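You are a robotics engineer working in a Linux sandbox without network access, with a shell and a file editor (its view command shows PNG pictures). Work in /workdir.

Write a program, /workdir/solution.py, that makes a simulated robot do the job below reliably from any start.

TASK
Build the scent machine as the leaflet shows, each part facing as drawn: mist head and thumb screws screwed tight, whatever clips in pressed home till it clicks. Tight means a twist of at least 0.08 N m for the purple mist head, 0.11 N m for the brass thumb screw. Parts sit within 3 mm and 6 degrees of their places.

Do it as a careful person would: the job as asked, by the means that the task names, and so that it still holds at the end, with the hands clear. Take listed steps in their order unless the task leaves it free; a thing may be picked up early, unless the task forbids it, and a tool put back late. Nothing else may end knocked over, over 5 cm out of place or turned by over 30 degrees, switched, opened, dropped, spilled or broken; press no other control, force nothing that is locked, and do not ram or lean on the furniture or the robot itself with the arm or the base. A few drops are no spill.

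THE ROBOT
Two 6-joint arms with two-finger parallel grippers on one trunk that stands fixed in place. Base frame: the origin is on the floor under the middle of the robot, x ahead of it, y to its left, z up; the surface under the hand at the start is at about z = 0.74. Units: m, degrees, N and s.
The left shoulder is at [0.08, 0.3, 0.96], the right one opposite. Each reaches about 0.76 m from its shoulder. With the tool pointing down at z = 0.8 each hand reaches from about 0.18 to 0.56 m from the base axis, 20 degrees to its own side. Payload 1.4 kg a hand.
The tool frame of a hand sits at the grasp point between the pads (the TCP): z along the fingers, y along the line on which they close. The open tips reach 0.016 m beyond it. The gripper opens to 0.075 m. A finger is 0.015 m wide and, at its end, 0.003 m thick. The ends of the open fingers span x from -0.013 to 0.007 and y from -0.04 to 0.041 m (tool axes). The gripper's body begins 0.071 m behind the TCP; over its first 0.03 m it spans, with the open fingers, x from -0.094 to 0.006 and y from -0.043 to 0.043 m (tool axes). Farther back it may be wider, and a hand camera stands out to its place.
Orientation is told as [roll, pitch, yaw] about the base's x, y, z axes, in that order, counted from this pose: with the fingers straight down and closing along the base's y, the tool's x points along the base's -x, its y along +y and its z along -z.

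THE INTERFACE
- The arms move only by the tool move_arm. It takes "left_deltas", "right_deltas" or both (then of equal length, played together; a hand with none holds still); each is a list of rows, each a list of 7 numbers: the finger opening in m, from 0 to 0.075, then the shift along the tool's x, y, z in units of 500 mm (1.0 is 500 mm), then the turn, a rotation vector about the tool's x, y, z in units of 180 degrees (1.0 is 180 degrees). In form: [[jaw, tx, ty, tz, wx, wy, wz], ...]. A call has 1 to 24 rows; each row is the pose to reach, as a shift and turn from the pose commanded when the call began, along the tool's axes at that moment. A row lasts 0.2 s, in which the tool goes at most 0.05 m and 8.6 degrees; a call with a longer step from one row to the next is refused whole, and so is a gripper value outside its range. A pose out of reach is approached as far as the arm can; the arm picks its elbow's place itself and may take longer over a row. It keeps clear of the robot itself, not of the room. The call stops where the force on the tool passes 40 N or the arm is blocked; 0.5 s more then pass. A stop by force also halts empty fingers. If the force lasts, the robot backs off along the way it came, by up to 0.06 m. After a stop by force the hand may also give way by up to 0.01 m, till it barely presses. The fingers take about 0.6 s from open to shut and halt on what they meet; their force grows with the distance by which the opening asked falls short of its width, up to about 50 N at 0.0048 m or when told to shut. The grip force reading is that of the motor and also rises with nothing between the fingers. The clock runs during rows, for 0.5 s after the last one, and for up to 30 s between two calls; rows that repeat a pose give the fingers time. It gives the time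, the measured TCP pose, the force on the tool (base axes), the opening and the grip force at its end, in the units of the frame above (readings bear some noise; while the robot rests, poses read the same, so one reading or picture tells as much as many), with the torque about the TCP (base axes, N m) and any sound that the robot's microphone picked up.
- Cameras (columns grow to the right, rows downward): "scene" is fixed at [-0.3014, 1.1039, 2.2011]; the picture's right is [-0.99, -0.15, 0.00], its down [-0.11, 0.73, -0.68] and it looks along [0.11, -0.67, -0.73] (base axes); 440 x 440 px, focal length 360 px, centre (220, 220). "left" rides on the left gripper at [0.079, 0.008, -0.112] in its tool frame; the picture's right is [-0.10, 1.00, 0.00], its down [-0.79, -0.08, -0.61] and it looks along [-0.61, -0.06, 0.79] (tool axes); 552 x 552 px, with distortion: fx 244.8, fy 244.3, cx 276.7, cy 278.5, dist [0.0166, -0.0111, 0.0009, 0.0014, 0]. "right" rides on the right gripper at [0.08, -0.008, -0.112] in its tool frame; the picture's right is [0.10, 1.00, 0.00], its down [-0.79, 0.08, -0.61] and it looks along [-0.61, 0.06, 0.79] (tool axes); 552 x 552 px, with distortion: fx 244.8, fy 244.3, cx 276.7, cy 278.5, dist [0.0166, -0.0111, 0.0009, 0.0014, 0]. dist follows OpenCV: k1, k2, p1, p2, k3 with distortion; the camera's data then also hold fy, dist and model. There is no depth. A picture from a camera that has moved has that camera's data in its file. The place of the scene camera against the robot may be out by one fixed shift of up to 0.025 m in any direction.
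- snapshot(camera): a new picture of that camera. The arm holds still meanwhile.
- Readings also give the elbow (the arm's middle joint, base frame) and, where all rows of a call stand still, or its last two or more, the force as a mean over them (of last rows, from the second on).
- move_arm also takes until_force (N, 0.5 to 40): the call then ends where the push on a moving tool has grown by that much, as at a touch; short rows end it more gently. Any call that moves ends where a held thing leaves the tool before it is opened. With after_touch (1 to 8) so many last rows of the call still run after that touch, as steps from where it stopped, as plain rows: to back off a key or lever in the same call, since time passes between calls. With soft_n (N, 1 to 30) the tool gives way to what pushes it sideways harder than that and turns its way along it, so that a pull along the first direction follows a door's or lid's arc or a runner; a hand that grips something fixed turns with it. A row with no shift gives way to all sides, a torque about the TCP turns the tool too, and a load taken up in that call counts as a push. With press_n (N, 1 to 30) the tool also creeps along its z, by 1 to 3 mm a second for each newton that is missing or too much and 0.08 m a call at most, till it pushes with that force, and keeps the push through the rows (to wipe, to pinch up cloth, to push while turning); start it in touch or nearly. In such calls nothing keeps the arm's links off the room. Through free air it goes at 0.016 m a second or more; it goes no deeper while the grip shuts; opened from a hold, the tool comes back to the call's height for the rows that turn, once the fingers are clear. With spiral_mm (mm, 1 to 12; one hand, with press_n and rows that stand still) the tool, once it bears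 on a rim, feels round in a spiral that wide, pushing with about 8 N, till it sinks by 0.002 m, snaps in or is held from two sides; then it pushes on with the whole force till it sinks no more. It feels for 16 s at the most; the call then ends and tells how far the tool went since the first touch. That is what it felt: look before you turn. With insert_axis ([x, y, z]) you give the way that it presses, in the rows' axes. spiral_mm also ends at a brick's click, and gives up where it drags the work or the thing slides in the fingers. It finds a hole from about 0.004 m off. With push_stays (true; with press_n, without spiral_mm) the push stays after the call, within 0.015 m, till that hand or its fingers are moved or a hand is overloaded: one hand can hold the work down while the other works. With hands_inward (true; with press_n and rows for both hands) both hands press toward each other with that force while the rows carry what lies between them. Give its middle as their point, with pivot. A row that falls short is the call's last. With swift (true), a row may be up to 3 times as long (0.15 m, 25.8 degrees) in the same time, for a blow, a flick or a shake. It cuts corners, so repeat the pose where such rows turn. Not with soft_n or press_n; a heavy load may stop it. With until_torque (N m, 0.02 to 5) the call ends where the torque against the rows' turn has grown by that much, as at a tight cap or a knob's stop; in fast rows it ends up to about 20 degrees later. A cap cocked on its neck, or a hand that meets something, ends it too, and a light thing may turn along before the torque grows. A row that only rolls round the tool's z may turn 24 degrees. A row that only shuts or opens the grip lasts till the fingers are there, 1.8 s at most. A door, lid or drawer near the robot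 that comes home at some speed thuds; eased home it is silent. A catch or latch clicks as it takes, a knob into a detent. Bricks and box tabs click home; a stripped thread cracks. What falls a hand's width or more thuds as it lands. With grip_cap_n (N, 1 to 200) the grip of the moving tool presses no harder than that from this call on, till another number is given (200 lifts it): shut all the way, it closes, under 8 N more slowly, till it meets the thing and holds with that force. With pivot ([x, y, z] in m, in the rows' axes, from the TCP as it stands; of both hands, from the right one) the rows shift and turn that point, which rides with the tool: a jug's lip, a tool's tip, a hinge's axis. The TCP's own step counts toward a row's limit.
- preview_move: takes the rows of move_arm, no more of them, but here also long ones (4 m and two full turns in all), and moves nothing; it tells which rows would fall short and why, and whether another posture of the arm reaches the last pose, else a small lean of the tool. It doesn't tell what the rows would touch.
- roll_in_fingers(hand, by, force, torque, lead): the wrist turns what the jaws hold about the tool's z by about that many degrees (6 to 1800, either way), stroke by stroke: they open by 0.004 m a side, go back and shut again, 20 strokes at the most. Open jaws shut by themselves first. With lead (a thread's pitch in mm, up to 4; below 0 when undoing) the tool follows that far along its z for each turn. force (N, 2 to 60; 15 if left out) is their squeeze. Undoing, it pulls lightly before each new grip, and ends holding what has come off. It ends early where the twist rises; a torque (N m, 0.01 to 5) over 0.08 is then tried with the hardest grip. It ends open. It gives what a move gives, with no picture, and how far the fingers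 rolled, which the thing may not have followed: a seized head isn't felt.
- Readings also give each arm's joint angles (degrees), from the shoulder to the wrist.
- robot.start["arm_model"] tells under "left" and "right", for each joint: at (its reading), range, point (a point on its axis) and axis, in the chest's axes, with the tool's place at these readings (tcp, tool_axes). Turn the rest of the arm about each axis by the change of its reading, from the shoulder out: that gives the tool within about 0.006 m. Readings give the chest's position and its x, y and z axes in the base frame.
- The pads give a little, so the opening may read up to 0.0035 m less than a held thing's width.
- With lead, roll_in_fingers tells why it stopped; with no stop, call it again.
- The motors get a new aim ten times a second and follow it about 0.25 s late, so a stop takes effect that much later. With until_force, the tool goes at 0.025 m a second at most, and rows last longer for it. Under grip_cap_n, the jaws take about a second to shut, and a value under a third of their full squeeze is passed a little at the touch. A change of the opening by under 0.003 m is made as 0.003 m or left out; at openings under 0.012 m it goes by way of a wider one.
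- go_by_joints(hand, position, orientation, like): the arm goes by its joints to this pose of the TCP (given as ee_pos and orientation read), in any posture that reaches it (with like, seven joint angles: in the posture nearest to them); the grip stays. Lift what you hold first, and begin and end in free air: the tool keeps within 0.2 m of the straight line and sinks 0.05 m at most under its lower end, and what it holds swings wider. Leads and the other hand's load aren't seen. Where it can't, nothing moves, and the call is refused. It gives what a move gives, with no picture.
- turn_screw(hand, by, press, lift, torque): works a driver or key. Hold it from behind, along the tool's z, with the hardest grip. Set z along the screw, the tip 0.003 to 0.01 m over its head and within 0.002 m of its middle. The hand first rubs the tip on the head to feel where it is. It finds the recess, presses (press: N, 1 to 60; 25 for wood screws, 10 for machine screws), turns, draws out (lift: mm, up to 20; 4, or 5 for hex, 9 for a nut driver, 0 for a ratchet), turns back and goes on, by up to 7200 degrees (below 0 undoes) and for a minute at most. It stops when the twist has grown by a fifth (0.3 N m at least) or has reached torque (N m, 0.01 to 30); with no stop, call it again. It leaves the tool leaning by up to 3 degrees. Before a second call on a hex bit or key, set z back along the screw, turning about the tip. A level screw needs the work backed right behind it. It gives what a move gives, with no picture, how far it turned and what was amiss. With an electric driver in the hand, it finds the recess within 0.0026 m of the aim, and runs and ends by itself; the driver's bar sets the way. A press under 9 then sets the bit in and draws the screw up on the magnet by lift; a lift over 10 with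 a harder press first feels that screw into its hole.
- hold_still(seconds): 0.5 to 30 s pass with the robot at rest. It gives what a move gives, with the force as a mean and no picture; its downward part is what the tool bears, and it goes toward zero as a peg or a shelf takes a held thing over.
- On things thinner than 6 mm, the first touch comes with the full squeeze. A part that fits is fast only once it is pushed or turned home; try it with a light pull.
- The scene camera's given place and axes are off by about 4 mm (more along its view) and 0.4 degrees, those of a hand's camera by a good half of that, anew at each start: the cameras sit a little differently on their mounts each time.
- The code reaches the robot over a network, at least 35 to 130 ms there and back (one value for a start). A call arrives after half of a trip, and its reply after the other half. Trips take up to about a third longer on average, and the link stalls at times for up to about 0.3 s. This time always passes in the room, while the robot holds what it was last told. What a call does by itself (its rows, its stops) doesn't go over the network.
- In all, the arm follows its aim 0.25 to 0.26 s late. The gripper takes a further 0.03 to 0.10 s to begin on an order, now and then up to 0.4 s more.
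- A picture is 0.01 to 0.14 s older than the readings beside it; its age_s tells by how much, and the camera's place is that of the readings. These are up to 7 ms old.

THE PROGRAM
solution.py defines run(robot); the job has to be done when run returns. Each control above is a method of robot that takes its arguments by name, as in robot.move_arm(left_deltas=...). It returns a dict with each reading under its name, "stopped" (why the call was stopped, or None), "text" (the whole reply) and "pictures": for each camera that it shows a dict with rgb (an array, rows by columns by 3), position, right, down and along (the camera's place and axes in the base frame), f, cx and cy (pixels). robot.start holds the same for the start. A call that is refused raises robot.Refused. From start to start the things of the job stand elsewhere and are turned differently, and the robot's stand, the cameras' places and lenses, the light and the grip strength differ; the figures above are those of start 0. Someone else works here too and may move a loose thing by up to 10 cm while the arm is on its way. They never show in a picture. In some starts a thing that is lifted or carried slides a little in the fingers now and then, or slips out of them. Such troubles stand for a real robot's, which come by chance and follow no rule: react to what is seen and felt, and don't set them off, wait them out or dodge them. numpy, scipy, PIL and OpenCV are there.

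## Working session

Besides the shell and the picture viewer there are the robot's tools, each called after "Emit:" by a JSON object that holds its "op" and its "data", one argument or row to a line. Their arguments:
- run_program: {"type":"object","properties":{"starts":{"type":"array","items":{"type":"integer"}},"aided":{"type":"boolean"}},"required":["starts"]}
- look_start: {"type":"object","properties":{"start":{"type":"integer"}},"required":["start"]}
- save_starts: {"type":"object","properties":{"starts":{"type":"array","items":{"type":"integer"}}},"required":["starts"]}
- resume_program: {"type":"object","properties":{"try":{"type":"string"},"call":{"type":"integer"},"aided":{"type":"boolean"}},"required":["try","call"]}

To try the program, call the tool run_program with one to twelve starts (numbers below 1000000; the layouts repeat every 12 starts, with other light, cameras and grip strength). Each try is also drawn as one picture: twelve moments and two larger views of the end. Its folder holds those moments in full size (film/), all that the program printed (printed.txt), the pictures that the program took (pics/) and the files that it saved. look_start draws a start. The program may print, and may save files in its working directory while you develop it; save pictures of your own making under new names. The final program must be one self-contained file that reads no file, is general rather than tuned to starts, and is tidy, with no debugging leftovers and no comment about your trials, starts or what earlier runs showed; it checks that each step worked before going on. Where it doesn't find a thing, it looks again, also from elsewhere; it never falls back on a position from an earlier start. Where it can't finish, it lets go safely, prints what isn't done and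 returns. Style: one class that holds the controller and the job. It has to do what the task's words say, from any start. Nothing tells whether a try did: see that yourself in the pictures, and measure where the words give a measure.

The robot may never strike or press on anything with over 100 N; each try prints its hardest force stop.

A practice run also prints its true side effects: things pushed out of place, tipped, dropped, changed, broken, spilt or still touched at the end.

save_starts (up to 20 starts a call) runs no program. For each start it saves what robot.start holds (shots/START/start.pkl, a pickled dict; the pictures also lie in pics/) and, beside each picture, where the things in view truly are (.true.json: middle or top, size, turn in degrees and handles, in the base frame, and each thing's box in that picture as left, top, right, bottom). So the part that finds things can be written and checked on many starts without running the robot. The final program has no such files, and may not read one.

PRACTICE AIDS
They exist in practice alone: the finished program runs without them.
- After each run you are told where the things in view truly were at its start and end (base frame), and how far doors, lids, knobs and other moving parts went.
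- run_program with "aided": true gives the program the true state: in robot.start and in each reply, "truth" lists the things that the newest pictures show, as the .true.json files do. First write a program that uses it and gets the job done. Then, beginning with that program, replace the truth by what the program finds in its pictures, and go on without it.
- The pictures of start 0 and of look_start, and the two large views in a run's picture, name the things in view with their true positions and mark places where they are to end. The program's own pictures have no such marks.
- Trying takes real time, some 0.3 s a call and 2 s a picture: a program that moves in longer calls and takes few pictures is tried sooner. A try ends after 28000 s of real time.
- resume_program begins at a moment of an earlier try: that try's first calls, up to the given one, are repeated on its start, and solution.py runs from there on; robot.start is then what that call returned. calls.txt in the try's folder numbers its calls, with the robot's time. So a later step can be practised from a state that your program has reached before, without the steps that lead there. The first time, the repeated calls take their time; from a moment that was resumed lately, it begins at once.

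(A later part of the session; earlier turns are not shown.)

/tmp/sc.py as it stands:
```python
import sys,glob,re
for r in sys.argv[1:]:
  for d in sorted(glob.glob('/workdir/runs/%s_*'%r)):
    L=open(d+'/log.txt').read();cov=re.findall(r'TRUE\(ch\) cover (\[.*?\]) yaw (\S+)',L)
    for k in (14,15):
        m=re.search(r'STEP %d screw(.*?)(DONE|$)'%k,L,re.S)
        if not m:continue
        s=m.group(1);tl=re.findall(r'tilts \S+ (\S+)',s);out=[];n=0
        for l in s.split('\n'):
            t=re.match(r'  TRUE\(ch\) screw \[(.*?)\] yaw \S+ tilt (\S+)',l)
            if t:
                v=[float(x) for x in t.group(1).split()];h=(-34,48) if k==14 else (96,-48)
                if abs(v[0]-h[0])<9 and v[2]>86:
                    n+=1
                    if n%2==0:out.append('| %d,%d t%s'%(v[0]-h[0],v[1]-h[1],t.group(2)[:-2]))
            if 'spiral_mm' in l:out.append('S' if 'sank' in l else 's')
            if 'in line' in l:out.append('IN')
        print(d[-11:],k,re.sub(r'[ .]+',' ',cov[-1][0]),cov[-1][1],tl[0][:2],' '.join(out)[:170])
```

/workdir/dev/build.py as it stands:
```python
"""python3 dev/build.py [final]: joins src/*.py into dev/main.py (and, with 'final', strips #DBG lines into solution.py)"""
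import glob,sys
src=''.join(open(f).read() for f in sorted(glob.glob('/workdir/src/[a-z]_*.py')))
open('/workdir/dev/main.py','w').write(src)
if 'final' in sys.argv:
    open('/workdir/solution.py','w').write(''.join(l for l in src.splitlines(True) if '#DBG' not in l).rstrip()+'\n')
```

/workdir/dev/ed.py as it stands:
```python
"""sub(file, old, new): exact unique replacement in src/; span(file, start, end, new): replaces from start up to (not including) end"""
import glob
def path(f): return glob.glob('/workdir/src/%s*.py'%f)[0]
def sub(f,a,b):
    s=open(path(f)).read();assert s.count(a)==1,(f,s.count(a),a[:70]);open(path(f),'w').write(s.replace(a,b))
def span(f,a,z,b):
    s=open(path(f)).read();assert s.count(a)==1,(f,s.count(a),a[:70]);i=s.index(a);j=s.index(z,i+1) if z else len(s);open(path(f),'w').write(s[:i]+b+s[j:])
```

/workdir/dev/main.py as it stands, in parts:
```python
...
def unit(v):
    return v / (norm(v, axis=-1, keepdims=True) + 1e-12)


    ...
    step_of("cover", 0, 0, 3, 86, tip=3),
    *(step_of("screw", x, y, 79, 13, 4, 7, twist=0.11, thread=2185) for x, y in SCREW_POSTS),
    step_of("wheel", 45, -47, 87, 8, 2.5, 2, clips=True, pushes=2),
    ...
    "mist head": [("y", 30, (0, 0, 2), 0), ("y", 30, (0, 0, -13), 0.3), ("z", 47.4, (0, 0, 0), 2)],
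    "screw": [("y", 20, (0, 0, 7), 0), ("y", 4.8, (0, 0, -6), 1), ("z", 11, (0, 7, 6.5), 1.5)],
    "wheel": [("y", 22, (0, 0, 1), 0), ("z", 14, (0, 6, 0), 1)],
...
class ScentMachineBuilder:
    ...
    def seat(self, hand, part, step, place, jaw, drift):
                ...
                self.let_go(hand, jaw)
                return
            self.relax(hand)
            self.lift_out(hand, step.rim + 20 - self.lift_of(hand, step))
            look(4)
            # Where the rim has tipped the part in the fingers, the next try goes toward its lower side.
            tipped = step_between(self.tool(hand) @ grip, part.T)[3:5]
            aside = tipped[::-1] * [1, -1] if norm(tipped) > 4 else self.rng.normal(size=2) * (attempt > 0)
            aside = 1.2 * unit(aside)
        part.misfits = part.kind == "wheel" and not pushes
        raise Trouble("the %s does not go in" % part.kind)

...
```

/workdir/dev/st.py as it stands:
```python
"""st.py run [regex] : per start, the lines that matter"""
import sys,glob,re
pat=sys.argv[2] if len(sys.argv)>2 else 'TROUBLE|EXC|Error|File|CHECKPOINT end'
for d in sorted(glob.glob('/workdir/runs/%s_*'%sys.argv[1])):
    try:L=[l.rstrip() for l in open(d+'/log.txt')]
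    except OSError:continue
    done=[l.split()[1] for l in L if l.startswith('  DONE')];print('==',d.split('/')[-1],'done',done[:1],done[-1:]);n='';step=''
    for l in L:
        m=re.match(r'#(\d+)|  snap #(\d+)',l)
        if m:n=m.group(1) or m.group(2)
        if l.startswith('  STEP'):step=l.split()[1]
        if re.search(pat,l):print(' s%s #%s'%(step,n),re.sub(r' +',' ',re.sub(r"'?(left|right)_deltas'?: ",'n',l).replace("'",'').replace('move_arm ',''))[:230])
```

View /workdir/pics/m.png

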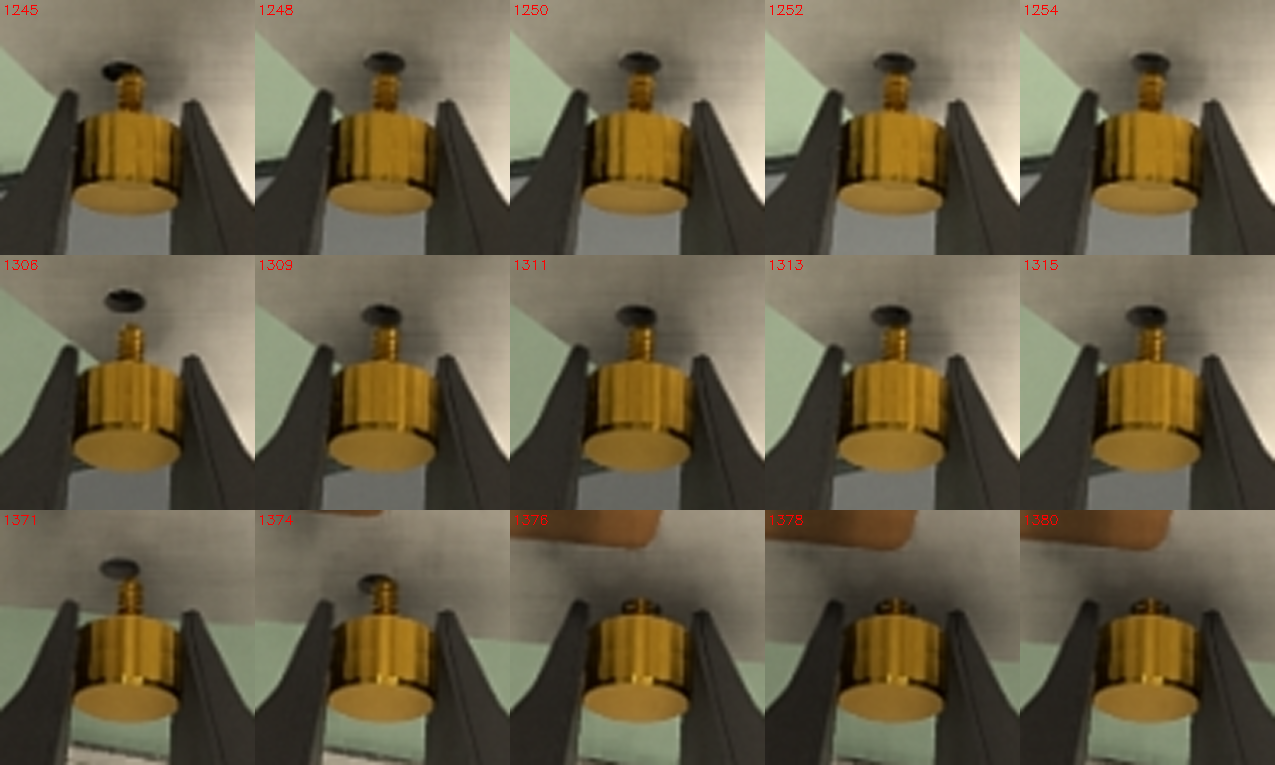

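```bash
cd /workdir; cat >> /tmp/sc.py <<'EOF'
EOF
sed -i "s/tl=re.findall(r'tilts \\\\S+ (\\\\S+)',s)/tl=re.findall(r'plan screw.*?(\\\\[[^]]*\\\\] tilts \\\\S+ \\\\S+ z \\\\S+)',s)/; s/re.sub(r'\[ .\]+',' ',cov\[-1\]\[0\]),cov\[-1\]\[1\],tl\[0\]\[:2\]/re.sub(' +',' ',tl[0][-46:])/" /tmp/sc.py; python3 /tmp/sc.py 051 053 | cut -c1-150
```

```text
051_start77 14 [ 8.22 0. 14.46] tilts 40.13 40.00 z 86.00 | 0,-1 t4 IN
051_start77 15 [-4.8 0. 12.31] tilts 32.29 30.00 z 86.00 | 2,-1 t2 s | 0,-1 t2 s | 0,0 t1 s | 0,1 t2 s | -2,-1 t1 s | 0,-1 t1 IN
051_start79 14 [-0.98 0. 14.09] tilts 18.57 20.00 z 86.00 | 0,0 t2 s | 0,-1 t1 s IN
051_start79 15 [-8.22 0. 14.46] tilts 41.70 40.00 z 86.00 | 2,0 t4 s IN
051_start82 14 [-2.2 0. 13.81] tilts 31.30 30.00 z 86.00 | 1,0 t0 IN
051_start82 15 [-1.5 0. 14. ] tilts 1.98 0.00 z 86.00 | -1,-2 t1 s IN
051_start83 14 [-4.8 0. 12.31] tilts 29.58 30.00 z 86.00 | 0,-2 t3 s | -2,-1 t2 s IN
051_start83 15 [-1.5 0. 14. ] tilts 0.38 0.00 z 86.00 | 0,-1 t0 s IN
051_start84 14 [ 5.65 0. 11.4 ] tilts 41.25 40.00 z 86.00 | 1,0 t3 s IN
051_start84 15 [-1.5 0. 14. ] tilts 1.28 0.00 z 86.00 | 0,2 t7 s IN
051_start85 14 [ 5.65 0. 11.4 ] tilts 41.68 40.00 z 86.00 | -2,-2 t6 s IN
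051_start85 15 [-1.5 0. 14. ] tilts 1.05 0.00 z 86.00 | 0,0 t1 s IN
051_start86 14 [ 3.39 0. -3.57] tilts 9.03 170.00 z 79.00 | 1,0 t1 IN
051_start86 15 [-1.5 0. 14. ] tilts 1.81 0.00 z 86.00 | 0,-2 t1 s IN
053_start87 14 [-1.5 0. 18. ] tilts 1.46 0.00 z 79.00 | 0,0 t2 IN
053_start87 15 [-1.5 0. 14. ] tilts 1.81 0.00 z 86.00 | 0,0 t1 s | 0,0 t0 s | 1,0 t0 s | 1,0 t0 s | 0,3 t1 s | 0,1 t1 s | 0,0 t1 IN
053_start88 14 [ 3.39 17.57 6.5 ] tilts 18.71 90.00 z 79.00 | 0,-1 t1 IN
053_start88 15 [ 3.39 17.57 6.5 ] tilts 51.73 90.00 z 79.00 | 0,-1 t1 IN
053_start89 14 [-8.22 0. 14.46] tilts 39.74 40.00 z 86.00 | -1,3 t1 s | -1,1 t3 s | -1,6 t1 s | -2,2 t5 s | 1,-4 t31 s IN | 1,0 t90 | 0,-2 t1 IN
053_start89 15 [-4.8 0. 12.31] tilts 32.50 30.00 z 86.00 | 1,-1 t3 s | 2,0 t3 s IN
053_start90 14 [ 6.33 0. 10.35] tilts 51.30 50.00 z 86.00 | 0,-1 t3 s IN
053_start90 15 [-1.5 0. 14. ] tilts 1.95 0.00 z 86.00 | -1,0 t1 IN
053_start91 14 [ 0.98 0. 14.09] tilts 19.09 20.00 z 86.00 | -2,0 t3 s IN | 0,-1 t2 s IN | 0,1 t3 s IN
053_start91 15 [ 6.33 0. 10.35] tilts 50.81 50.00 z 86.00 | 0,0 t4 s IN
053_start92 14 [ 5.65 0. 11.4 ] tilts 41.26 40.00 z 86.00 | 1,0 t3 s IN
053_start92 15 [-0.98 0. 14.09] tilts 19.23 20.00 z 86.00 | 1,2 t1 s | 1,-3 t6 S IN
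053_start94 14 [-0.98 0. 14.09] tilts 19.97 20.00 z 86.00 | 1,-3 t2 IN
053_start94 15 [-1.5 0. 18. ] tilts 1.10 0.00 z 79.00 | -1,-1 t1 IN
053_start95 14 [-4.8 0. 12.31] tilts 30.08 30.00 z 86.00 | -2,-1 t2 s | -2,0 t2 s | -3,2 t2 s | -3,1 t3 s | -3,-1 t3 s | -1,2 t2 s | 0,0 t2 s | -3,3 t
053_start95 15 [-1.5 0. 14. ] tilts 1.35 0.00 z 86.00 | -1,0 t0 s IN
```

```bash
cd /workdir/dev; cat > /tmp/e3.py <<'EOF'
from ed import *
sub('f','x, y, 79, 13, 4, 7, twist','x, y, 79, 12, 4, 4, twist')
sub('f','''"screw": [("y", 20, (0, 0, 7), 0), ("y", 4.8''','''"screw": [("y", 20, (0, 0, 7), 0), ("y", 20, (0, 0, 9.5), 0.5), ("y", 4.8''')
sub('r','aside = 1.2 * unit(aside)','aside = min(1.2 + 0.3 * attempt, 2.1) * unit(aside)')
EOF
PYTHONPATH=. python3 /tmp/e3.py; cd ..; python3 dev/build.py; cat dev/t_plan.py; time python3 dev/t_plan.py 77 89 95 91 2>&1 | grep -i -E "screw|start|Error" | cut -c1-170
```

```text
"""offline: plans the whole job on the found poses of each layout"""
from t_find import *
def found(n,again=False):
    b=stock(n);f=f'found{n}.pkl'
    if again or not os.path.exists(f):
        b.search(b.parts,b.views,[]);print(n,report(b));pickle.dump([p.T for p in b.parts],open(f,'wb'))
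    for p,T in zip(b.parts,pickle.load(open(f,'rb'))):p.T=T
    b.chassis.place=np.eye(4);b.stand=np.eye(4);b.held=dict.fromkeys(SIDE);b.drift={h:np.eye(4) for h in SIDE};b.rng=np.random.default_rng(0);b.cover.tries=[]
    for t in (*b.large.values(),*b.parts):t.turns=SYMMETRY.get(t.kind)
    return b
def down(b,p,o,h=None,g=None):
    if h is None:
        here=b.ways_to_take(p,True);pr=grasps_of(p.kind).prices;h=min(SIDE,key=lambda h:(pr+here[h].cost).min());g=(pr+here[h].cost).argmin()
    p.grip=inv(grasps_of(p.kind).poses[g]);p.width=grasps_of(p.kind).widths[g];p.home=p.T;b.held[h]=p
    T,c=b.resting_places(h,p);c=c+b.strain(h,T);k=np.argsort(c)[:3000];c=c[k]+crowding(b.room(),at(z=2)@T[k],min(p.width+10,75));b.held[h]=None
    P=T[k[c.argmin()]]@p.grip
    if not np.isfinite(c.min()) or c.min()>7:o.append('[down %s %.1f %s]'%(p.kind,c.min(),P[:3,3].round()))
    return P
def plan_all(b):
    o=[];t=time.time();pl=b.plan_stand()
    if pl:
        aside=[p for p in b.others(*b.large.values()) if beside_chassis(pl.stand,p)<ELBOW_ROOM]
        o.append('stand %.0f %s aside %s'%(pl.cost,step_between(np.eye(4),pl.stand)[[0,1,5]].round(),[p.kind for p in aside]));b.stand=pl.stand
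        for p in aside:
            p.T=down(b,p,o)
        b.move_machine(pl.stand)
    for step in STEPS:
        if os.environ.get('K'):b.note=(lambda *w:print(fmt(w))) if step.kind in os.environ['K'] else (lambda *w:None)
        L=[p for p in(*b.parts,b.cover) if p.kind==step.kind and p.place is None and p.T is not None]
        if not L:o.append(step.kind+' MISSING');continue
        p=max(L,key=lambda p:p.T[2,3])
        if p.kind in LOOK_ALIKE:
            P=p.T@LOOK_ALIKE[p.kind];p.T=P[P[:,2,2].argmax()]
            if p.T[2,2]>.9:p.turns=p.turns[p.turns[:,2,2]>.9]
            if p.kind in os.environ.get('FLIP',''):p.T=p.T@OVER[1]
        pl=b.plan_install(p,step,0)
        o.append('%s %.1f%s'%(step.kind[:4],pl.cost,'DOWN' if pl.passes is None else 'H'*len(pl.passes)))
        if np.isfinite(pl.cost):
            P=down(b,p,o,pl.hand,pl.g)
            if pl.passes is None:p.T=P;pl=b.plan_install(p,step,0);o.append('-> %.1f%s'%(pl.cost,'DOWN' if pl.passes is None else 'H'*len(pl.passes)))
        p.place=step.place;p.T=b.chassis.T@step.place
    return ' '.join(o)+' (%.0fs)'%(time.time()-t)
if __name__=='__main__':
    for n in sys.argv[1:]:
        if n!='again':print(n,plan_all(found(n,'again' in sys.argv)),flush=True)
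real	4m32.348s
user	4m30.136s
sys	0m2.061s
```

```bash
cd /workdir; K=screw python3 dev/t_plan.py 77 95 91 2>&1 | cut -c1-330; cp /tmp/sol_dev.py solution.py; cat solution.py
```

```text
plan screw 8.53 bold right [] 20.00 [ 5.65  0.   13.9 ] tilts 40.60 40.00 z 83.00 [inf, inf, 8.5, 25.6]
plan screw 3.51  right [] 20.00 [-6.8   0.   15.78] tilts 30.55 30.00 z 83.00 [inf, inf, 3.5, 20.9]
77 stand 51 [430. -70. -90.] aside ['cell'] cell 7.1 cell 6.7 cell 6.6H cell 1.5 card 9.5HH stra 4.1 filt 0.0 fan 1.4 bott 1.2 pump 4.2 tube 1.3 brid 0.7 mist 5.5H cove 2.5 scre 8.5 scre 3.5 whee 2.1 nozz 1.0 (41s)
plan screw 2.97  right [] 20.00 [-6.8   0.   15.78] tilts 29.46 30.00 z 83.00 [8.3, 24.0, 3.0, 20.0]
plan screw 0.40  right [] 20.00 [-1.5  0.  14. ] tilts 2.28 0.00 z 83.00 [inf, inf, 0.4, 20.0]
95 stand 33 [430.  40. -90.] aside [] cell 4.0 cell 8.5 cell 2.1 cell 7.4H card 11.1HH stra 4.1 filt 0.5 fan 5.1H bott 2.0 pump 1.8 tube 0.3 brid 2.0 mist 5.6 cove 2.5 scre 3.0 scre 0.4 whee 0.4 nozz 1.3 (29s)
plan screw 2.37  right [] 20.00 [ 0.98  0.   14.09] tilts 15.52 20.00 z 83.00 [inf, inf, 2.4, 20.0]
plan screw 4.57  right [] 20.00 [-8.22  0.   14.46] tilts 42.02 40.00 z 83.00 [inf, inf, 4.6, 21.4]
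91 stand 55 [440.  20. -90.] aside ['cell'] cell 6.1 cell 9.2 cell 3.2 cell 2.0 card 7.7H stra 4.1 filt 0.0 fan 2.8 bott 2.0 pump 3.2 tube 0.3 brid 1.7 mist 4.2 cove 2.5 scre 2.4 scre 4.6 whee 0.4 nozz 3.4 (28s)
import sys;sys.path.insert(0,'/workdir/dev')
from devrun import *
def run(robot):
    Dev(Spy(robot)).go(-1,99)
    import resource;open('log.txt','a').write('RSS %d MB\n'%(resource.getrusage(0).ru_maxrss/1024))
```

Emit:
{"op": "run_program", "data": {
  "starts": [96,97,98,99,100,101,102,103,105],
  "aided": true
}}

```text
start 96: the program ran to its end; ended at 7379 s after 3601 calls; force stops 0; side effects: none; picture: runs/057_start96/film.png
truly, at the start (base frame, m): scent machine chassis middle [0.51, -0.123, 0.784], turned 97.0 degrees; black fan middle [0.524, -0.286, 0.76], turned 25.0 degrees; yellow air filter middle [0.412, -0.449, 0.768], turned -90.0 degrees; air pump middle [0.628, -0.402, 0.771], turned -40.0 degrees; square oil bottle middle [0.567, -0.437, 0.769], turned 28.0 degrees; white suction tube middle [0.493, -0.483, 0.763], turned -118.0 degrees; white cover middle [0.572, 0.185, 0.794], turned -90.0 degrees; blue cell middle [0.343, 0.3, 0.747], turned -69.0 degrees; blue cell middle [0.42, 0.18, 0.753], turned 40.0 degrees; blue cell middle [0.448, 0.268, 0.756], turned -90.0 degrees; blue cell middle [0.428, 0.103, 0.753], turned 107.0 degrees; red cell strap middle [0.467, 0.13, 0.751], turned 0.0 degrees; green circuit card middle [0.361, -0.555, 0.746], turned -76.0 degrees; orange air bridge middle [0.46, -0.416, 0.753], turned 100.0 degrees; purple mist head middle [0.593, -0.338, 0.761], turned -168.0 degrees; brass thumb screw middle [0.641, -0.508, 0.758], turned 83.0 degrees
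truly, at the end (base frame, m): scent machine chassis middle [0.39, -0.093, 0.784], turned -91.0 degrees; black fan middle [0.368, -0.09, 0.771], turned 88.0 degrees; yellow air filter middle [0.344, -0.085, 0.764], turned 89.0 degrees; square oil bottle middle [0.567, -0.437, 0.769], turned 28.0 degrees; white cover middle [0.572, 0.185, 0.794], turned -90.0 degrees; blue cell middle [0.404, -0.018, 0.763], turned -92.0 degrees; blue cell middle [0.379, -0.018, 0.763], turned -91.0 degrees; blue cell middle [0.43, -0.019, 0.764], turned -91.0 degrees; red cell strap middle [0.392, -0.018, 0.776], turned 89.0 degrees; green circuit card middle [0.364, -0.159, 0.766], turned -91.0 degrees; orange air bridge middle [0.46, -0.416, 0.753], turned 100.0 degrees; purple mist head middle [0.593, -0.338, 0.761], turned -168.0 degrees; brass thumb screw middle [0.344, -0.45, 0.752], turned 67.0 degrees; silver nozzle middle [0.405, 0.333, 0.749], turned 165.0 degrees; machine fittings board middle [0.512, -0.449, 0.763], turned -90.0 degrees; machine parts board middle [0.503, 0.185, 0.745], turned -90.0 degrees

start 97: the program ran to its end; ended at 2370 s after 1468 calls; force stops 0; side effects: none; picture: runs/057_start97/film.png
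truly, at the start (base frame, m): scent machine chassis middle [0.575, -0.077, 0.784], turned 43.0 degrees; black fan middle [0.544, -0.309, 0.766], turned -104.0 degrees; yellow air filter middle [0.453, -0.375, 0.768], turned -90.0 degrees; air pump middle [0.395, -0.315, 0.765], turned 93.0 degrees; square oil bottle middle [0.48, -0.448, 0.769], turned 180.0 degrees; white suction tube middle [0.67, -0.288, 0.769], turned -111.0 degrees; white cover middle [0.622, 0.235, 0.794], turned -90.0 degrees; blue cell middle [0.404, 0.299, 0.755], turned 14.0 degrees; blue cell middle [0.46, 0.052, 0.747], turned 35.0 degrees; blue cell middle [0.384, 0.195, 0.747], turned 25.0 degrees; blue cell middle [0.499, 0.335, 0.758], turned -4.0 degrees; red cell strap middle [0.517, 0.18, 0.751], turned 0.0 degrees; green circuit card middle [0.54, -0.519, 0.745], turned 175.0 degrees; orange air bridge middle [0.494, -0.279, 0.753], turned 55.0 degrees; purple mist head middle [0.605, -0.406, 0.761], turned -170.0 degrees; brass thumb screw middle [0.423, -0.495, 0.758], turned 59.0 degrees
truly, at the end (base frame, m): scent machine chassis middle [0.432, -0.076, 0.784], turned -90.0 degrees; white cover middle [0.432, -0.077, 0.791], turned -90.0 degrees; purple mist head middle [0.457, -0.144, 0.804], turned 172.0 degrees; brass thumb screw middle [0.48, -0.042, 0.819], turned 80.0 degrees; brass thumb screw middle [0.384, -0.172, 0.819], turned 179.0 degrees; silver nozzle middle [0.457, -0.144, 0.83], turned -27.0 degrees; black timer wheel middle [0.385, -0.121, 0.827], turned 12.0 degrees; machine fittings board middle [0.553, -0.375, 0.763], turned -90.0 degrees

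start 98: the program ran to its end; ended at 2598 s after 1567 calls; force stops 0; side effects: none; picture: runs/057_start98/film.png
truly, at the start (base frame, m): scent machine chassis middle [0.586, 0.016, 0.784], turned -174.0 degrees; black fan middle [0.573, -0.178, 0.766], turned -137.0 degrees; yellow air filter middle [0.453, -0.275, 0.768], turned -90.0 degrees; air pump middle [0.5, -0.233, 0.771], turned 98.0 degrees; square oil bottle middle [0.573, -0.339, 0.769], turned -124.0 degrees; white suction tube middle [0.62, -0.176, 0.751], turned -6.0 degrees; white cover middle [0.622, 0.335, 0.794], turned -90.0 degrees; blue cell middle [0.449, 0.295, 0.753], turned 59.0 degrees; blue cell middle [0.522, 0.483, 0.747], turned 9.0 degrees; blue cell middle [0.612, 0.492, 0.747], turned -5.0 degrees; blue cell middle [0.434, 0.435, 0.758], turned 67.0 degrees; red cell strap middle [0.517, 0.28, 0.751], turned 0.0 degrees; green circuit card middle [0.41, -0.137, 0.747], turned -69.0 degrees; orange air bridge middle [0.512, -0.121, 0.747], turned 3.0 degrees; purple mist head middle [0.711, -0.27, 0.755], turned -100.0 degrees; brass thumb screw middle [0.396, -0.312, 0.752], turned 52.0 degrees
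truly, at the end (base frame, m): scent machine chassis middle [0.433, 0.033, 0.784], turned -88.0 degrees; white cover middle [0.434, 0.034, 0.791], turned -88.0 degrees; brass thumb screw middle [0.388, -0.064, 0.819], turned 72.0 degrees; brass thumb screw middle [0.48, 0.068, 0.819], turned 111.0 degrees; silver nozzle middle [0.46, -0.034, 0.829], turned -113.0 degrees; black timer wheel middle [0.387, -0.013, 0.827], turned -141.0 degrees; machine parts board middle [0.555, 0.334, 0.745], turned -90.0 degrees; machine fittings board middle [0.553, -0.275, 0.763], turned -90.0 degrees

start 99: the program ran to its end; ended at 2474 s after 1511 calls; force stops 0; side effects: none; picture: runs/057_start99/film.png
truly, at the start (base frame, m): scent machine chassis middle [0.537, -0.105, 0.784], turned 160.0 degrees; black fan middle [0.662, -0.35, 0.746], turned -56.0 degrees; yellow air filter middle [0.396, -0.413, 0.768], turned -89.0 degrees; air pump middle [0.661, -0.455, 0.765], turned 24.0 degrees; square oil bottle middle [0.562, -0.358, 0.769], turned 97.0 degrees; white suction tube middle [0.378, -0.536, 0.769], turned 54.0 degrees; white cover middle [0.572, 0.185, 0.794], turned -90.0 degrees; blue cell middle [0.447, 0.219, 0.753], turned 13.0 degrees; blue cell middle [0.381, 0.219, 0.756], turned 96.0 degrees; blue cell middle [0.398, 0.351, 0.747], turned 167.0 degrees; blue cell middle [0.478, 0.268, 0.756], turned -90.0 degrees; red cell strap middle [0.467, 0.13, 0.751], turned 0.0 degrees; orange air bridge middle [0.578, -0.502, 0.753], turned 88.0 degrees; purple mist head middle [0.517, -0.433, 0.761], turned -5.0 degrees; silver nozzle middle [0.345, 0.084, 0.749], turned -158.0 degrees; black timer wheel middle [0.53, 0.037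, 0.747], turned -172.0 degrees
truly, at the end (base frame, m): scent machine chassis middle [0.394, -0.113, 0.784], turned -93.0 degrees; white cover middle [0.395, -0.113, 0.791], turned -93.0 degrees; purple mist head middle [0.417, -0.182, 0.804], turned -65.0 degrees; brass thumb screw middle [0.342, -0.207, 0.819], turned 134.0 degrees; brass thumb screw middle [0.444, -0.081, 0.819], turned 112.0 degrees; silver nozzle middle [0.417, -0.182, 0.829], turned 114.0 degrees; black timer wheel middle [0.345, -0.156, 0.827], turned -94.0 degrees; machine fittings board middle [0.496, -0.411, 0.763], turned -89.0 degrees; machine parts board middle [0.504, 0.185, 0.745], turned -90.0 degrees

start 100: the program ran to its end; ended at 2780 s after 1706 calls; force stops 0; side effects: none; picture: runs/057_start100/film.png
truly, at the start (base frame, m): scent machine chassis middle [0.559, -0.075, 0.784], turned -162.0 degrees; black fan middle [0.434, -0.394, 0.763], turned 92.0 degrees; yellow air filter middle [0.455, -0.375, 0.768], turned -90.0 degrees; air pump middle [0.712, -0.359, 0.765], turned -33.0 degrees; square oil bottle middle [0.551, -0.335, 0.769], turned 39.0 degrees; white suction tube middle [0.408, -0.515, 0.763], turned -135.0 degrees; white cover middle [0.623, 0.238, 0.794], turned -92.0 degrees; blue cell middle [0.569, 0.388, 0.747], turned -13.0 degrees; blue cell middle [0.483, 0.367, 0.758], turned 60.0 degrees; blue cell middle [0.4, 0.166, 0.754], turned -161.0 degrees; blue cell middle [0.377, 0.193, 0.747], turned 116.0 degrees; red cell strap middle [0.517, 0.187, 0.751], turned -2.0 degrees; green circuit card middle [0.571, -0.237, 0.746], turned 169.0 degrees; orange air bridge middle [0.705, -0.229, 0.747], turned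 -178.0 degrees; purple mist head middle [0.496, -0.34, 0.761], turned 14.0 degrees; brass thumb screw middle [0.575, -0.481, 0.758], turned -87.0 degrees
truly, at the end (base frame, m): scent machine chassis middle [0.432, -0.085, 0.784], turned -91.0 degrees; white cover middle [0.432, -0.085, 0.791], turned -91.0 degrees; purple mist head middle [0.456, -0.153, 0.804], turned -46.0 degrees; brass thumb screw middle [0.383, -0.181, 0.819], turned -14.0 degrees; brass thumb screw middle [0.481, -0.052, 0.819], turned -53.0 degrees; silver nozzle middle [0.456, -0.153, 0.829], turned 128.0 degrees; black timer wheel middle [0.385, -0.13, 0.827], turned -28.0 degrees; machine fittings board middle [0.553, -0.375, 0.763], turned -90.0 degrees; machine parts board middle [0.555, 0.24, 0.745], turned -92.0 degrees

start 101: the program ran to its end; ended at 2428 s after 1521 calls; force stops 0; side effects: none; picture: runs/057_start101/film.png
truly, at the start (base frame, m): scent machine chassis middle [0.604, -0.113, 0.784], turned -119.0 degrees; black fan middle [0.563, -0.44, 0.766], turned -47.0 degrees; yellow air filter middle [0.44, -0.427, 0.768], turned -90.0 degrees; air pump middle [0.712, -0.397, 0.765], turned -30.0 degrees; square oil bottle middle [0.556, -0.516, 0.769], turned -12.0 degrees; white suction tube middle [0.604, -0.409, 0.769], turned -67.0 degrees; white cover middle [0.622, 0.185, 0.794], turned -90.0 degrees; blue cell middle [0.519, 0.247, 0.758], turned 119.0 degrees; blue cell middle [0.4, 0.329, 0.747], turned 175.0 degrees; blue cell middle [0.46, 0.046, 0.754], turned -84.0 degrees; blue cell middle [0.393, 0.175, 0.752], turned -153.0 degrees; red cell strap middle [0.517, 0.13, 0.751], turned 0.0 degrees; green circuit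 card middle [0.524, -0.383, 0.75], turned 167.0 degrees; orange air bridge middle [0.55, -0.343, 0.753], turned -5.0 degrees; purple mist head middle [0.41, -0.239, 0.755], turned 88.0 degrees; brass thumb screw middle [0.624, -0.474, 0.758], turned -48.0 degrees
truly, at the end (base frame, m): scent machine chassis middle [0.437, -0.081, 0.784], turned -92.0 degrees; white cover middle [0.437, -0.081, 0.791], turned -92.0 degrees; purple mist head middle [0.46, -0.15, 0.804], turned 29.0 degrees; brass thumb screw middle [0.385, -0.175, 0.819], turned -21.0 degrees; brass thumb screw middle [0.487, -0.049, 0.819], turned -94.0 degrees; silver nozzle middle [0.459, -0.15, 0.829], turned -132.0 degrees; black timer wheel middle [0.388, -0.124, 0.827], turned -58.0 degrees; machine fittings board middle [0.54, -0.428, 0.763], turned -90.0 degrees

start 102: the program ran to its end; ended at 2830 s after 1710 calls; force stops 0; side effects: none; picture: runs/057_start102/film.png
truly, at the start (base frame, m): scent machine chassis middle [0.52, 0.075, 0.784], turned 175.0 degrees; black fan middle [0.413, -0.368, 0.76], turned 175.0 degrees; yellow air filter middle [0.453, -0.225, 0.768], turned -90.0 degrees; air pump middle [0.593, -0.132, 0.771], turned 96.0 degrees; square oil bottle middle [0.637, -0.323, 0.769], turned -56.0 degrees; white suction tube middle [0.562, -0.183, 0.769], turned 133.0 degrees; white cover middle [0.622, 0.385, 0.794], turned -90.0 degrees; blue cell middle [0.395, 0.401, 0.747], turned 104.0 degrees; blue cell middle [0.465, 0.413, 0.753], turned 43.0 degrees; blue cell middle [0.386, 0.533, 0.747], turned 24.0 degrees; red cell strap middle [0.488, 0.236, 0.745], turned 88.0 degrees; green circuit card middle [0.392,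 -0.082, 0.744], turned -141.0 degrees; orange air bridge middle [0.65, -0.261, 0.753], turned 173.0 degrees; purple mist head middle [0.514, -0.179, 0.761], turned -34.0 degrees; brass thumb screw middle [0.696, -0.083, 0.752], turned 30.0 degrees; brass thumb screw middle [0.399, -0.219, 0.752], turned -164.0 degrees
truly, at the end (base frame, m): scent machine chassis middle [0.44, 0.117, 0.784], turned -87.0 degrees; white cover middle [0.44, 0.117, 0.791], turned -87.0 degrees; brass thumb screw middle [0.487, 0.153, 0.819], turned -28.0 degrees; brass thumb screw middle [0.397, 0.019, 0.819], turned -53.0 degrees; silver nozzle middle [0.468, 0.05, 0.829], turned 98.0 degrees; black timer wheel middle [0.396, 0.07, 0.827], turned 149.0 degrees; machine parts board middle [0.553, 0.385, 0.745], turned -90.0 degrees

start 103: the program ran to its end; ended at 4275 s after 2161 calls; force stops 0; side effects: none; picture: runs/057_start103/film.png
truly, at the start (base frame, m): scent machine chassis middle [0.536, -0.005, 0.784], turned -30.0 degrees; black fan middle [0.612, -0.446, 0.766], turned -31.0 degrees; yellow air filter middle [0.482, -0.342, 0.768], turned -88.0 degrees; air pump middle [0.692, -0.396, 0.771], turned -61.0 degrees; square oil bottle middle [0.622, -0.238, 0.769], turned -156.0 degrees; white suction tube middle [0.404, -0.195, 0.763], turned -110.0 degrees; white cover middle [0.622, 0.285, 0.794], turned -90.0 degrees; blue cell middle [0.47, 0.402, 0.758], turned 136.0 degrees; blue cell middle [0.438, 0.316, 0.755], turned 161.0 degrees; blue cell middle [0.448, 0.121, 0.747], turned 0.0 degrees; blue cell middle [0.528, 0.368, 0.756], turned -90.0 degrees; red cell strap middle [0.517, 0.23, 0.751], turned 0.0 degrees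; green circuit card middle [0.534, -0.181, 0.744], turned 4.0 degrees; orange air bridge middle [0.557, -0.287, 0.753], turned 35.0 degrees; purple mist head middle [0.605, -0.348, 0.761], turned 152.0 degrees; brass thumb screw middle [0.403, -0.322, 0.752], turned -86.0 degrees
truly, at the end (base frame, m): scent machine chassis middle [0.437, 0.021, 0.784], turned -89.0 degrees; black fan middle [0.415, 0.029, 0.764], turned 91.0 degrees; air pump middle [0.707, -0.306, 0.759], turned 2.0 degrees; square oil bottle middle [0.463, -0.046, 0.767], turned -179.0 degrees; white suction tube middle [0.404, -0.195, 0.763], turned -110.0 degrees; white cover middle [0.622, 0.285, 0.794], turned -90.0 degrees; red cell strap middle [0.436, 0.096, 0.776], turned -89.0 degrees; green circuit card middle [0.414, -0.045, 0.767], turned -90.0 degrees; orange air bridge middle [0.557, -0.287, 0.753], turned 35.0 degrees; purple mist head middle [0.619, -0.271, 0.761], turned 122.0 degrees; brass thumb screw middle [0.704, -0.175, 0.752], turned 98.0 degrees; brass thumb screw middle [0.403, -0.322, 0.752], turned -86.0 degrees; machine parts board middle [0.554, 0.285, 0.745], turned -90.0 degrees; machine fittings board middle [0.582, -0.338, 0.763], turned -88.0 degrees

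start 105: the program ran to its end; ended at 6205 s after 3279 calls; force stops 0; side effects: none; picture: runs/057_start105/film.png
truly, at the start (base frame, m): scent machine chassis middle [0.532, -0.069, 0.784], turned 109.0 degrees; black fan middle [0.639, -0.338, 0.766], turned -105.0 degrees; yellow air filter middle [0.453, -0.375, 0.768], turned -90.0 degrees; air pump middle [0.709, -0.322, 0.765], turned -132.0 degrees; square oil bottle middle [0.499, -0.34, 0.769], turned -159.0 degrees; white suction tube middle [0.501, -0.288, 0.769], turned -125.0 degrees; white cover middle [0.622, 0.235, 0.794], turned -90.0 degrees; blue cell middle [0.396, 0.297, 0.753], turned -176.0 degrees; blue cell middle [0.471, 0.349, 0.758], turned -90.0 degrees; blue cell middle [0.456, 0.251, 0.753], turned -18.0 degrees; blue cell middle [0.489, 0.074, 0.747], turned -179.0 degrees; red cell strap middle [0.519, 0.199, 0.751], turned 166.0 degrees; green circuit card middle [0.703, -0.407, 0.746], turned 90.0 degrees; orange air bridge middle [0.578, -0.381, 0.753], turned -35.0 degrees; purple mist head middle [0.61, -0.466, 0.761], turned -133.0 degrees; brass thumb screw middle [0.398, -0.253, 0.752], turned 115.0 degrees
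truly, at the end (base frame, m): scent machine chassis middle [0.441, -0.068, 0.784], turned -91.0 degrees; black fan middle [0.42, -0.06, 0.764], turned 89.0 degrees; yellow air filter middle [0.395, -0.06, 0.764], turned -92.0 degrees; air pump middle [0.46, -0.057, 0.769], turned -159.0 degrees; square oil bottle middle [0.465, -0.137, 0.767], turned -1.0 degrees; white suction tube middle [0.465, -0.138, 0.775], turned -106.0 degrees; white cover middle [0.622, 0.235, 0.794], turned -90.0 degrees; blue cell middle [0.43, 0.007, 0.763], turned -91.0 degrees; blue cell middle [0.481, 0.006, 0.763], turned -91.0 degrees; blue cell middle [0.455, 0.006, 0.763], turned -91.0 degrees; red cell strap middle [0.443, 0.007, 0.776], turned -91.0 degrees; green circuit card middle [0.415, -0.134, 0.766], turned -91.0 degrees; orange air bridge middle [0.459, -0.074, 0.794], turned 88.0 degrees; purple mist head middle [0.746, 0.125, 0.755], turned -113.0 degrees; brass thumb screw middle [0.398, -0.253, 0.752], turned 115.0 degrees; brass thumb screw middle [0.399, -0.468, 0.75], turned -45.0 degrees
```

```bash
cd /workdir; cp -r src src_057; python3 dev/st.py 057 | cut -c1-420
```

```text
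== 057_start100 done ['0'] ['17']
 s1 #254  TROUBLE the cell does not sit in its place
 s4 #478  TROUBLE the fingers shut to 60 mm on the card
 s4 #527  TROUBLE the card cannot be handed over as it is held
 s15 #1354  TROUBLE the screw is not in the fingers as it should be
 s17 #1661  TROUBLE the nozzle has to be taken in another way
 s17 #1704  CHECKPOINT end call 1704 clock 2776 real 2158 cpu 210
== 057_start101 done ['0'] ['17']
 s1 #230  TROUBLE the cell cannot be put in as it is held
 s17 #1519  CHECKPOINT end call 1519 clock 2423 real 1999 cpu 192
== 057_start102 done ['0'] ['17']
 s1 #280  TROUBLE the cell does not sit in its place
 s1 #301  TROUBLE the fingers shut to 0 mm on the cell
 s1 #323  TROUBLE the fingers shut to 0 mm on the cell
 s11 #1005  TROUBLE the bridge does not go in
 s17 #1708  CHECKPOINT end call 1708 clock 2825 real 2187 cpu 220
== 057_start103 done ['0'] ['8']
 s0 #283  TROUBLE the cell cannot be put in as it is held
 s1 #431  TROUBLE the cell did not click
 s9 #838  TROUBLE the right hand did not get through its move (stopped in row 8 (right hand): the held thing left the tool; the commanded pose is now the measured one)
 s9 #859  TROUBLE there was no way to take the pump
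 s9 #880  TROUBLE there was no way to take the pump
 s9 #915  TROUBLE there was no way to take the pump
 s9 #1013  TROUBLE the pump is not where it was
 s9 #1052  TROUBLE there was no way to take the pump
 s9 #1076  TROUBLE there was no way to take the pump
 s9 #1205  TROUBLE the pump is not to be found
 s9 #1291  TROUBLE there was no way to take the pump
 s9 #1312  TROUBLE there was no way to take the pump
 s9 #1336  TROUBLE there was no way to take the pump
 s9 #1477  TROUBLE the pump is not to be found
 s9 #1559  TROUBLE there was no way to take the pump
 s9 #1580  TROUBLE there was no way to take the pump
 s9 #1602  TROUBLE there was no way to take the pump
 s9 #1740  TROUBLE the pump is not to be found
 s9 #1823  TROUBLE the fingers shut to 0 mm on the pump
 s9 #1840  TROUBLE there was no way to take the pump
 s9 #1863  TROUBLE there was no way to take the pump
 s9 #1890  TROUBLE there was no way to take the pump
 s9 #2032  TROUBLE the pump is not to be found
 s9 #2114  TROUBLE there was no way to take the pump
 s9 #2138  TROUBLE there was no way to take the pump
 s9 #2159  TROUBLE there was no way to take the pump
 s9 #2159  EXC Traceback (most recent call last):
 s9 #2159  File "/workdir/dev/devrun.py", line 51, in go
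 s9 #2159  File "/workdir/dev/devrun.py", line 47, in complete
 s9 #2159  File "/workdir/dev/main.py", line 2645, in complete
== 057_start105 done ['0'] ['11']
 s4 #365  TROUBLE the card has to be taken in another way
 s4 #401  TROUBLE the card cannot be handed over as it is held
 s12 #886  TROUBLE the mist head does not sit in its place
 s12 #957  TROUBLE the mist head does not sit in its place
 s12 #1080  TROUBLE the mist head is not to be found
 s12 #1182  TROUBLE the mist head is not to be found
 s12 #1282  TROUBLE the mist head is not to be found
 s12 #1388  TROUBLE the mist head is not to be found
 s12 #1491  TROUBLE the mist head is not to be found
 s12 #1601  TROUBLE the mist head is not to be found
 s12 #1706  TROUBLE the mist head is not to be found
 s12 #1815  TROUBLE the mist head is not to be found
 s12 #1924  TROUBLE the mist head is not to be found
 s12 #2024  TROUBLE the mist head is not to be found
 s12 #2127  TROUBLE the mist head is not to be found
 s12 #2233  TROUBLE the mist head is not to be found
 s12 #2344  TROUBLE the mist head is not to be found
 s12 #2448  TROUBLE the mist head is not to be found
 s12 #2550  TROUBLE the mist head is not to be found
 s12 #2654  TROUBLE the mist head is not to be found
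 s12 #2762  TROUBLE the mist head is not to be found
 s12 #2862  TROUBLE the mist head is not to be found
 s12 #2964  TROUBLE the mist head is not to be found
 s12 #3067  TROUBLE the mist head is not to be found
 s12 #3167  TROUBLE the mist head is not to be found
 s12 #3277  TROUBLE the fingertips cannot get at the mist head
 s12 #3277  EXC Traceback (most recent call last):
 s12 #3277  File "/workdir/dev/devrun.py", line 51, in go
 s12 #3277  File "/workdir/dev/devrun.py", line 47, in complete
 s12 #3277  File "/workdir/dev/main.py", line 2645, in complete
== 057_start96 done ['0'] ['6']
 s7 #671  TROUBLE the fan does not sit in its place
 s7 #847  TROUBLE the fan is not to be found
 s7 #976  TROUBLE the fan is not to be found
 s7 #1101  TROUBLE the fan is not to be found
 s7 #1238  TROUBLE the fan is not to be found
 s7 #1313  TROUBLE the fan is not where it was
 s7 #1506  TROUBLE the fan is not to be found
 s7 #1658  TROUBLE the fingers shut to 0 mm on the fan
 s7 #1783  TROUBLE there was no way to take the fan
 s7 #1963  TROUBLE the fan is not to be found
 s7 #2111  TROUBLE the fan is not to be found
 s7 #2257  TROUBLE the fan is not to be found
 s7 #2402  TROUBLE the fan is not to be found
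 s7 #2551  TROUBLE the fan is not to be found
 s7 #2688  TROUBLE the fan is not to be found
 s7 #2757  TROUBLE the fan is not where it was
 s7 #2785  TROUBLE there was no way to take the fan
 s7 #2960  TROUBLE the fan is not to be found
 s7 #3091  TROUBLE the fan is not to be found
 s7 #3162  TROUBLE the fan is not where it was
 s7 #3176  TROUBLE the fingers shut to 0 mm on the fan
 s7 #3362  TROUBLE the fan is not where it was
 s7 #3556  TROUBLE the fingers shut to 0 mm on the fan
 s7 #3599  TROUBLE the fingers shut to 0 mm on the fan
 s7 #3599  EXC Traceback (most recent call last):
 s7 #3599  File "/workdir/dev/devrun.py", line 51, in go
 s7 #3599  File "/workdir/dev/devrun.py", line 47, in complete
 s7 #3599  File "/workdir/dev/main.py", line 2645, in complete
== 057_start97 done ['0'] ['17']
 s #113  TROUBLE the cell is not where it was
 s17 #1422  TROUBLE the nozzle has to be taken in another way
 s17 #1466  CHECKPOINT end call 1466 clock 2366 real 1942 cpu 209
== 057_start98 done ['0'] ['17']
 s #114  TROUBLE the chassis is not where it was
 s5 #429  TROUBLE the left hand did not get through its move (stopped in row 7 (left hand): the held thing left the tool; the commanded pose is now the measured one)
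 s17 #1565  CHECKPOINT end call 1565 clock 2593 real 1978 cpu 196
== 057_start99 done ['0'] ['17']
 s7 #553  TROUBLE the fingers shut to 43 mm on the fan
 s13 #944  TROUBLE the cover has slipped out
 s17 #1509  CHECKPOINT end call 1509 clock 2469 real 1957 cpu 186
```

```bash
cd /workdir; cat src/p_survey.py | sed -n 1,143p; python3 dev/lg.py 057_start96 625 760 'settled|anchor|register|bear|vote|spot|rose|  held|by machine' | cut -c1-170 | head -90
```

```text
    # ------------------------------------------------------------ finding things

    def overview(self, lift):
        """Pictures of the whole table from well above it."""
        views = []
        for hand in SIDE:
            for x, y, z, yaw, pitch in OVERVIEW:
                self.travel(hand, hand_pose(hand, x, y, z + lift, yaw, pitch), JAW_OPEN)
                views.append(self.snap(hand))
        return views

    def sweep(self, spots, earlier=()):
        """Close views of many spots on the table, from other sides than the earlier ones."""
        views = []
        for side in sorted(SIDE, key=self.parked.get):
            for x, y in sorted((s for s in spots if (s[1] > 0) == (side == "left")), key=lambda s: (abs(s[1]), s[0])):
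                point = np.array([x, y, 0.0])
                point[2] = 10 + height(self.room()[1], point)
                if height(self.table, point) and point[2] < 130:
                    near = [view for view in (*earlier, *views) if norm(view.point - point) < 200]
                    for view in self.look_at(point, near, 175):
                        view.point = point
                        views.append(view)
        return views

    def take_stock(self):
        """Finds the large things, calibrates the arms on them and finds the parts."""
        for hand in SIDE:
            self.parked[hand] = self.go_to(hand, parking_pose(hand))
        views = self.overview(0)
        for hand in SIDE:
            self.fit_mount(hand, [view for view in views if view.hand == hand][::2])
        for lift in (25, -15, None):
            self.place_cameras(views)
            for view in views:
                self.mask_fingers(view)
            self.calibrate_arms(views)
            if len(self.marks) == len(LANDMARKS) and self.cover.T is not None or lift is None:
                break
            views += self.overview(lift)
        if self.chassis.T is None or self.cover.T is None:
            raise Trouble("the chassis or the cover is not to be seen")
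        self.find_table(views)
        close = self.sweep(WHOLE_TABLE)
        self.follow(self.cover, self.showing(self.cover, self.cover.T, views + close)[:5], 6)
        self.cover.T = levelled(self.cover.T, TRAY_FLOOR)
        self.marks = [thing for thing in self.marks if thing is not self.chassis]
        self.views = views + close  #DBG
        self.save("stock")  #DBG
        self.hunt(self.parts, views, close, SURE)
        if any(part.T is None for part in self.parts):
            close += self.sweep(np.add(WHOLE_TABLE, (-30, 65)), close)
            self.hunt(self.parts, views, close, SURE)

    def hunt(self, parts, views, close, sure):
        """Searches for those parts that are missing, and adds close views of each find that is not that sure."""
        ruled_out = []
        for _ in range(3):
            missing = [part for part in parts if part.T is None]
            if missing and (views or close):
                self.search(missing, [*views, *close], ruled_out)
            doubtful = [(part, part.T) for part in missing if part.T is not None and part.merit < sure]
            for part, T in doubtful:
                close += self.examine(part)
                ruled_out += [(part.kind, T)] * (part.T is None)
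            if not doubtful:
                return

    def examine(self, part):
        """Takes close views of a part from several sides and gives them; forgets its pose if it is not there."""
        middle = colour_middle(part.shape)[None]
        views, point = [], apply(part.T, middle)[0]
        for _ in range(4 if part.kind == "bridge" else 2):
            for view in self.look_at(point, views, 150, part):
                view.point = point
                views.append(view)
        if not views:
            part.T = None
            return views
        colour, ground = main_colour(part.shape), self.ground(part)
        rest = [without(view, self.others(part), CONFUSED.get(colour, [colour])) for view in views]
        fit = self.refit(part, views, part.T, spread([3, 3, 1.5], 4))
        fit.rank = fit.merit - oddness(part.kind, fit.T) - 0.04
        self.note("examine", part.kind, fit.merit, fit.support, step_between(part.T, fit.T))  #DBG
        for again in (False, True):
            if not again or POSSIBLE < fit.merit < SURE + 0.1:
                anew = self.fit_about(part, rest, apply(fit.T, middle)[0] if again else point, ground)
                self.note("  anew", anew and (round(anew.merit, 2), round(anew.support, 2), step_between(part.T, anew.T)))  #DBG
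                fit = anew if anew and anew.rank > fit.rank else fit
        plain = [without(view, self.others(part)) for view in views] if colour == "brown" else views
        fit.T = right_way_up(part.kind, plain, fit.T, part.T[:3, 2])
        for view in views: self.picture(view, part, fit.T, "examine")  #DBG
        part.merit = fit.merit - 0.1 * min(sum(apart(fit.T, T)[0] < 10 for T in part.tries), 3)
        twin = any(other.kind == part.kind and apart(other.T, fit.T)[0] < 10 for other in self.others(part))
        part.T = fit.T if part.merit > LIKELY and not twin else None
        return views

    def locate(self, part):
        """Makes sure where a loose part is, searching ever farther afield if it is not where it was."""
        rounds, views = [WHOLE_TABLE, np.add(WHOLE_TABLE, (-30, 65))], []
        if part.T is not None:
            ring = apply(about("z", np.arange(0, 360, 60)), np.array([[100.0, 0, 0]]))[:, 0]
            rounds = [[], (part.T[:3, 3] + ring)[:, :2]] + rounds
            views += self.examine(part)
        for spots in rounds:
            if part.T is None:
                views += self.sweep(spots, views)
                self.hunt([part], [], views, np.inf)
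        if part.T is None:
            part.tries = []
            raise Trouble("the %s is not to be found" % part.kind)
        part.turns = SYMMETRY[part.kind]
        if part.kind in LOOK_ALIKE and part.T[2, 2] > 0.9:
            part.turns = part.turns[part.turns[:, 2, 2] > 0.9]

    def move_machine(self, T):
        """Notes where the chassis is, with all that is in it."""
        for thing in (self.chassis, self.cover, *self.parts):
            if thing.place is not None:
                thing.T = None if T is None else T @ thing.place

    def base(self):
        """What shows best where the machine is."""
        return self.chassis if self.cover.place is None else self.cover

    def locate_large(self, thing):
        """Makes sure where the chassis or the cover is, and searches the table for it if it has been moved."""
        last, views = thing.T, []
        for _ in range(2):
            views += self.look_at(last[:3, 3] + [0, 0, 0.7 * thing.shape.corners[:, 2].max()], views, 230, thing)
        if not self.follow(thing, views, 7):
            views += self.overview(20)
            for view in views:
                self.mask_fingers(view)
            if thing.place is not None:
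                self.move_machine(None)
            if not self.find_large(thing, views, 10):
                thing.T = last
        if thing.place is not None:
            self.move_machine(levelled(thing.T @ inv(thing.place), 0))
        self.machine_known |= thing is self.base()

626 slid [ 0.1 -2.9 11.2 -6.3 0.1 0.1]
627 slid [-1.1 5.0 11.5 -8.3 0.2 -0.8]
628 slid [ 0.1 2.7 11.5 -1.5 -0.3 -0.3]
631 lift [ 0.7 2.7 11.2]
632 lift [ 0.5 2.6 11.9]
637 HELD fan 0.5 [ 0.5 0.1 -1.1 0.4 1. -0.5]
642 HELD fan slid 0.6 [ 5.1 -1.9 0.5 1.9 4.8 -1.7]
645 HELD fan 0.5 [ 0.3 0.9 -0.6 -0.3 0.3 0.2]
645 TRUE(ch) fan [-25.5 -23.4 45. ] yaw 176 tilt 16.0
647 lift [ 3.1 0.7 14.1]
647 lift [ 3.1 0.7 14.1]
647 lift [ 3.1 1.8 12.8]
653 dip 1 [-0.1 2.8 9.2 5.8 0.0 0.0]
656 slid [0.3 1.7 8.9 5.8 0.1 0.1]
657 slid [ 2.7 -6.9 8.0 7.6 -0.9 0.4]
658 slid [ 2.3 -5.6 8.5 1.1 -0.5 -0.2]
663 lift [ 3.7 -4.5 2.6]
664 in line fan [ 3.7 -4.5 2.6 1.4 -0.6 -0.4 ]
671 is_in fan 0.40 0.29 [ 0.36 -0.46 8.38 -3.62 -4.05 -0.19]
671 TRUE(ch) fan [ -2.6 -22.0 31. ] yaw 179 tilt 60.0
671 TROUBLE the fan does not sit in its place
679 is_in fan 0.43 0.37 [ 0.03 1.26 4.56 0.92 -0.95 0.3 ]
679 TRUE(ch) fan [ -2.6 -22.0 31. ] yaw 179 tilt 60.0
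683 examine fan 0.44 0.37 [ 0.18 -3.45 -0.35 -3.12 -0.61 0.56]
683 anew (0.32, 0.15, ([ -1.79, -14.9 , 6.03, -1.13, 1.86, -40.7]))
687 examine fan 0.12 0.09 [ 4.31 -4.84 1.04 2.34 2.46 0.68]
687 anew (0.1, 0.07, ([16.12, -8.56, -6.32, 44.4 , 45.77, -9.3]))
691 examine fan 0.38 0.29 [-6.22 0.6 -4.57 -2.86 6.07 1.38]
691 anew (0.32, 0.23, ([ -2.85, 5.77, -5. , 173.89, 6.91, -40.3 ]))
695 examine fan 0.24 0.13 [ 7.53 2.22 3.13 1.91 -2.91 1.7 ]
695 anew (0.23, 0.13, ([ 3.97, 6.75, 7.96, -6.33, 65.91, -38.1]))
758 tray fittings tray (0.7180167289502943, 462.06025704529895, ([-0.5 , -1.93, 1.34, -0.28, 0.28, -0.2]))
```

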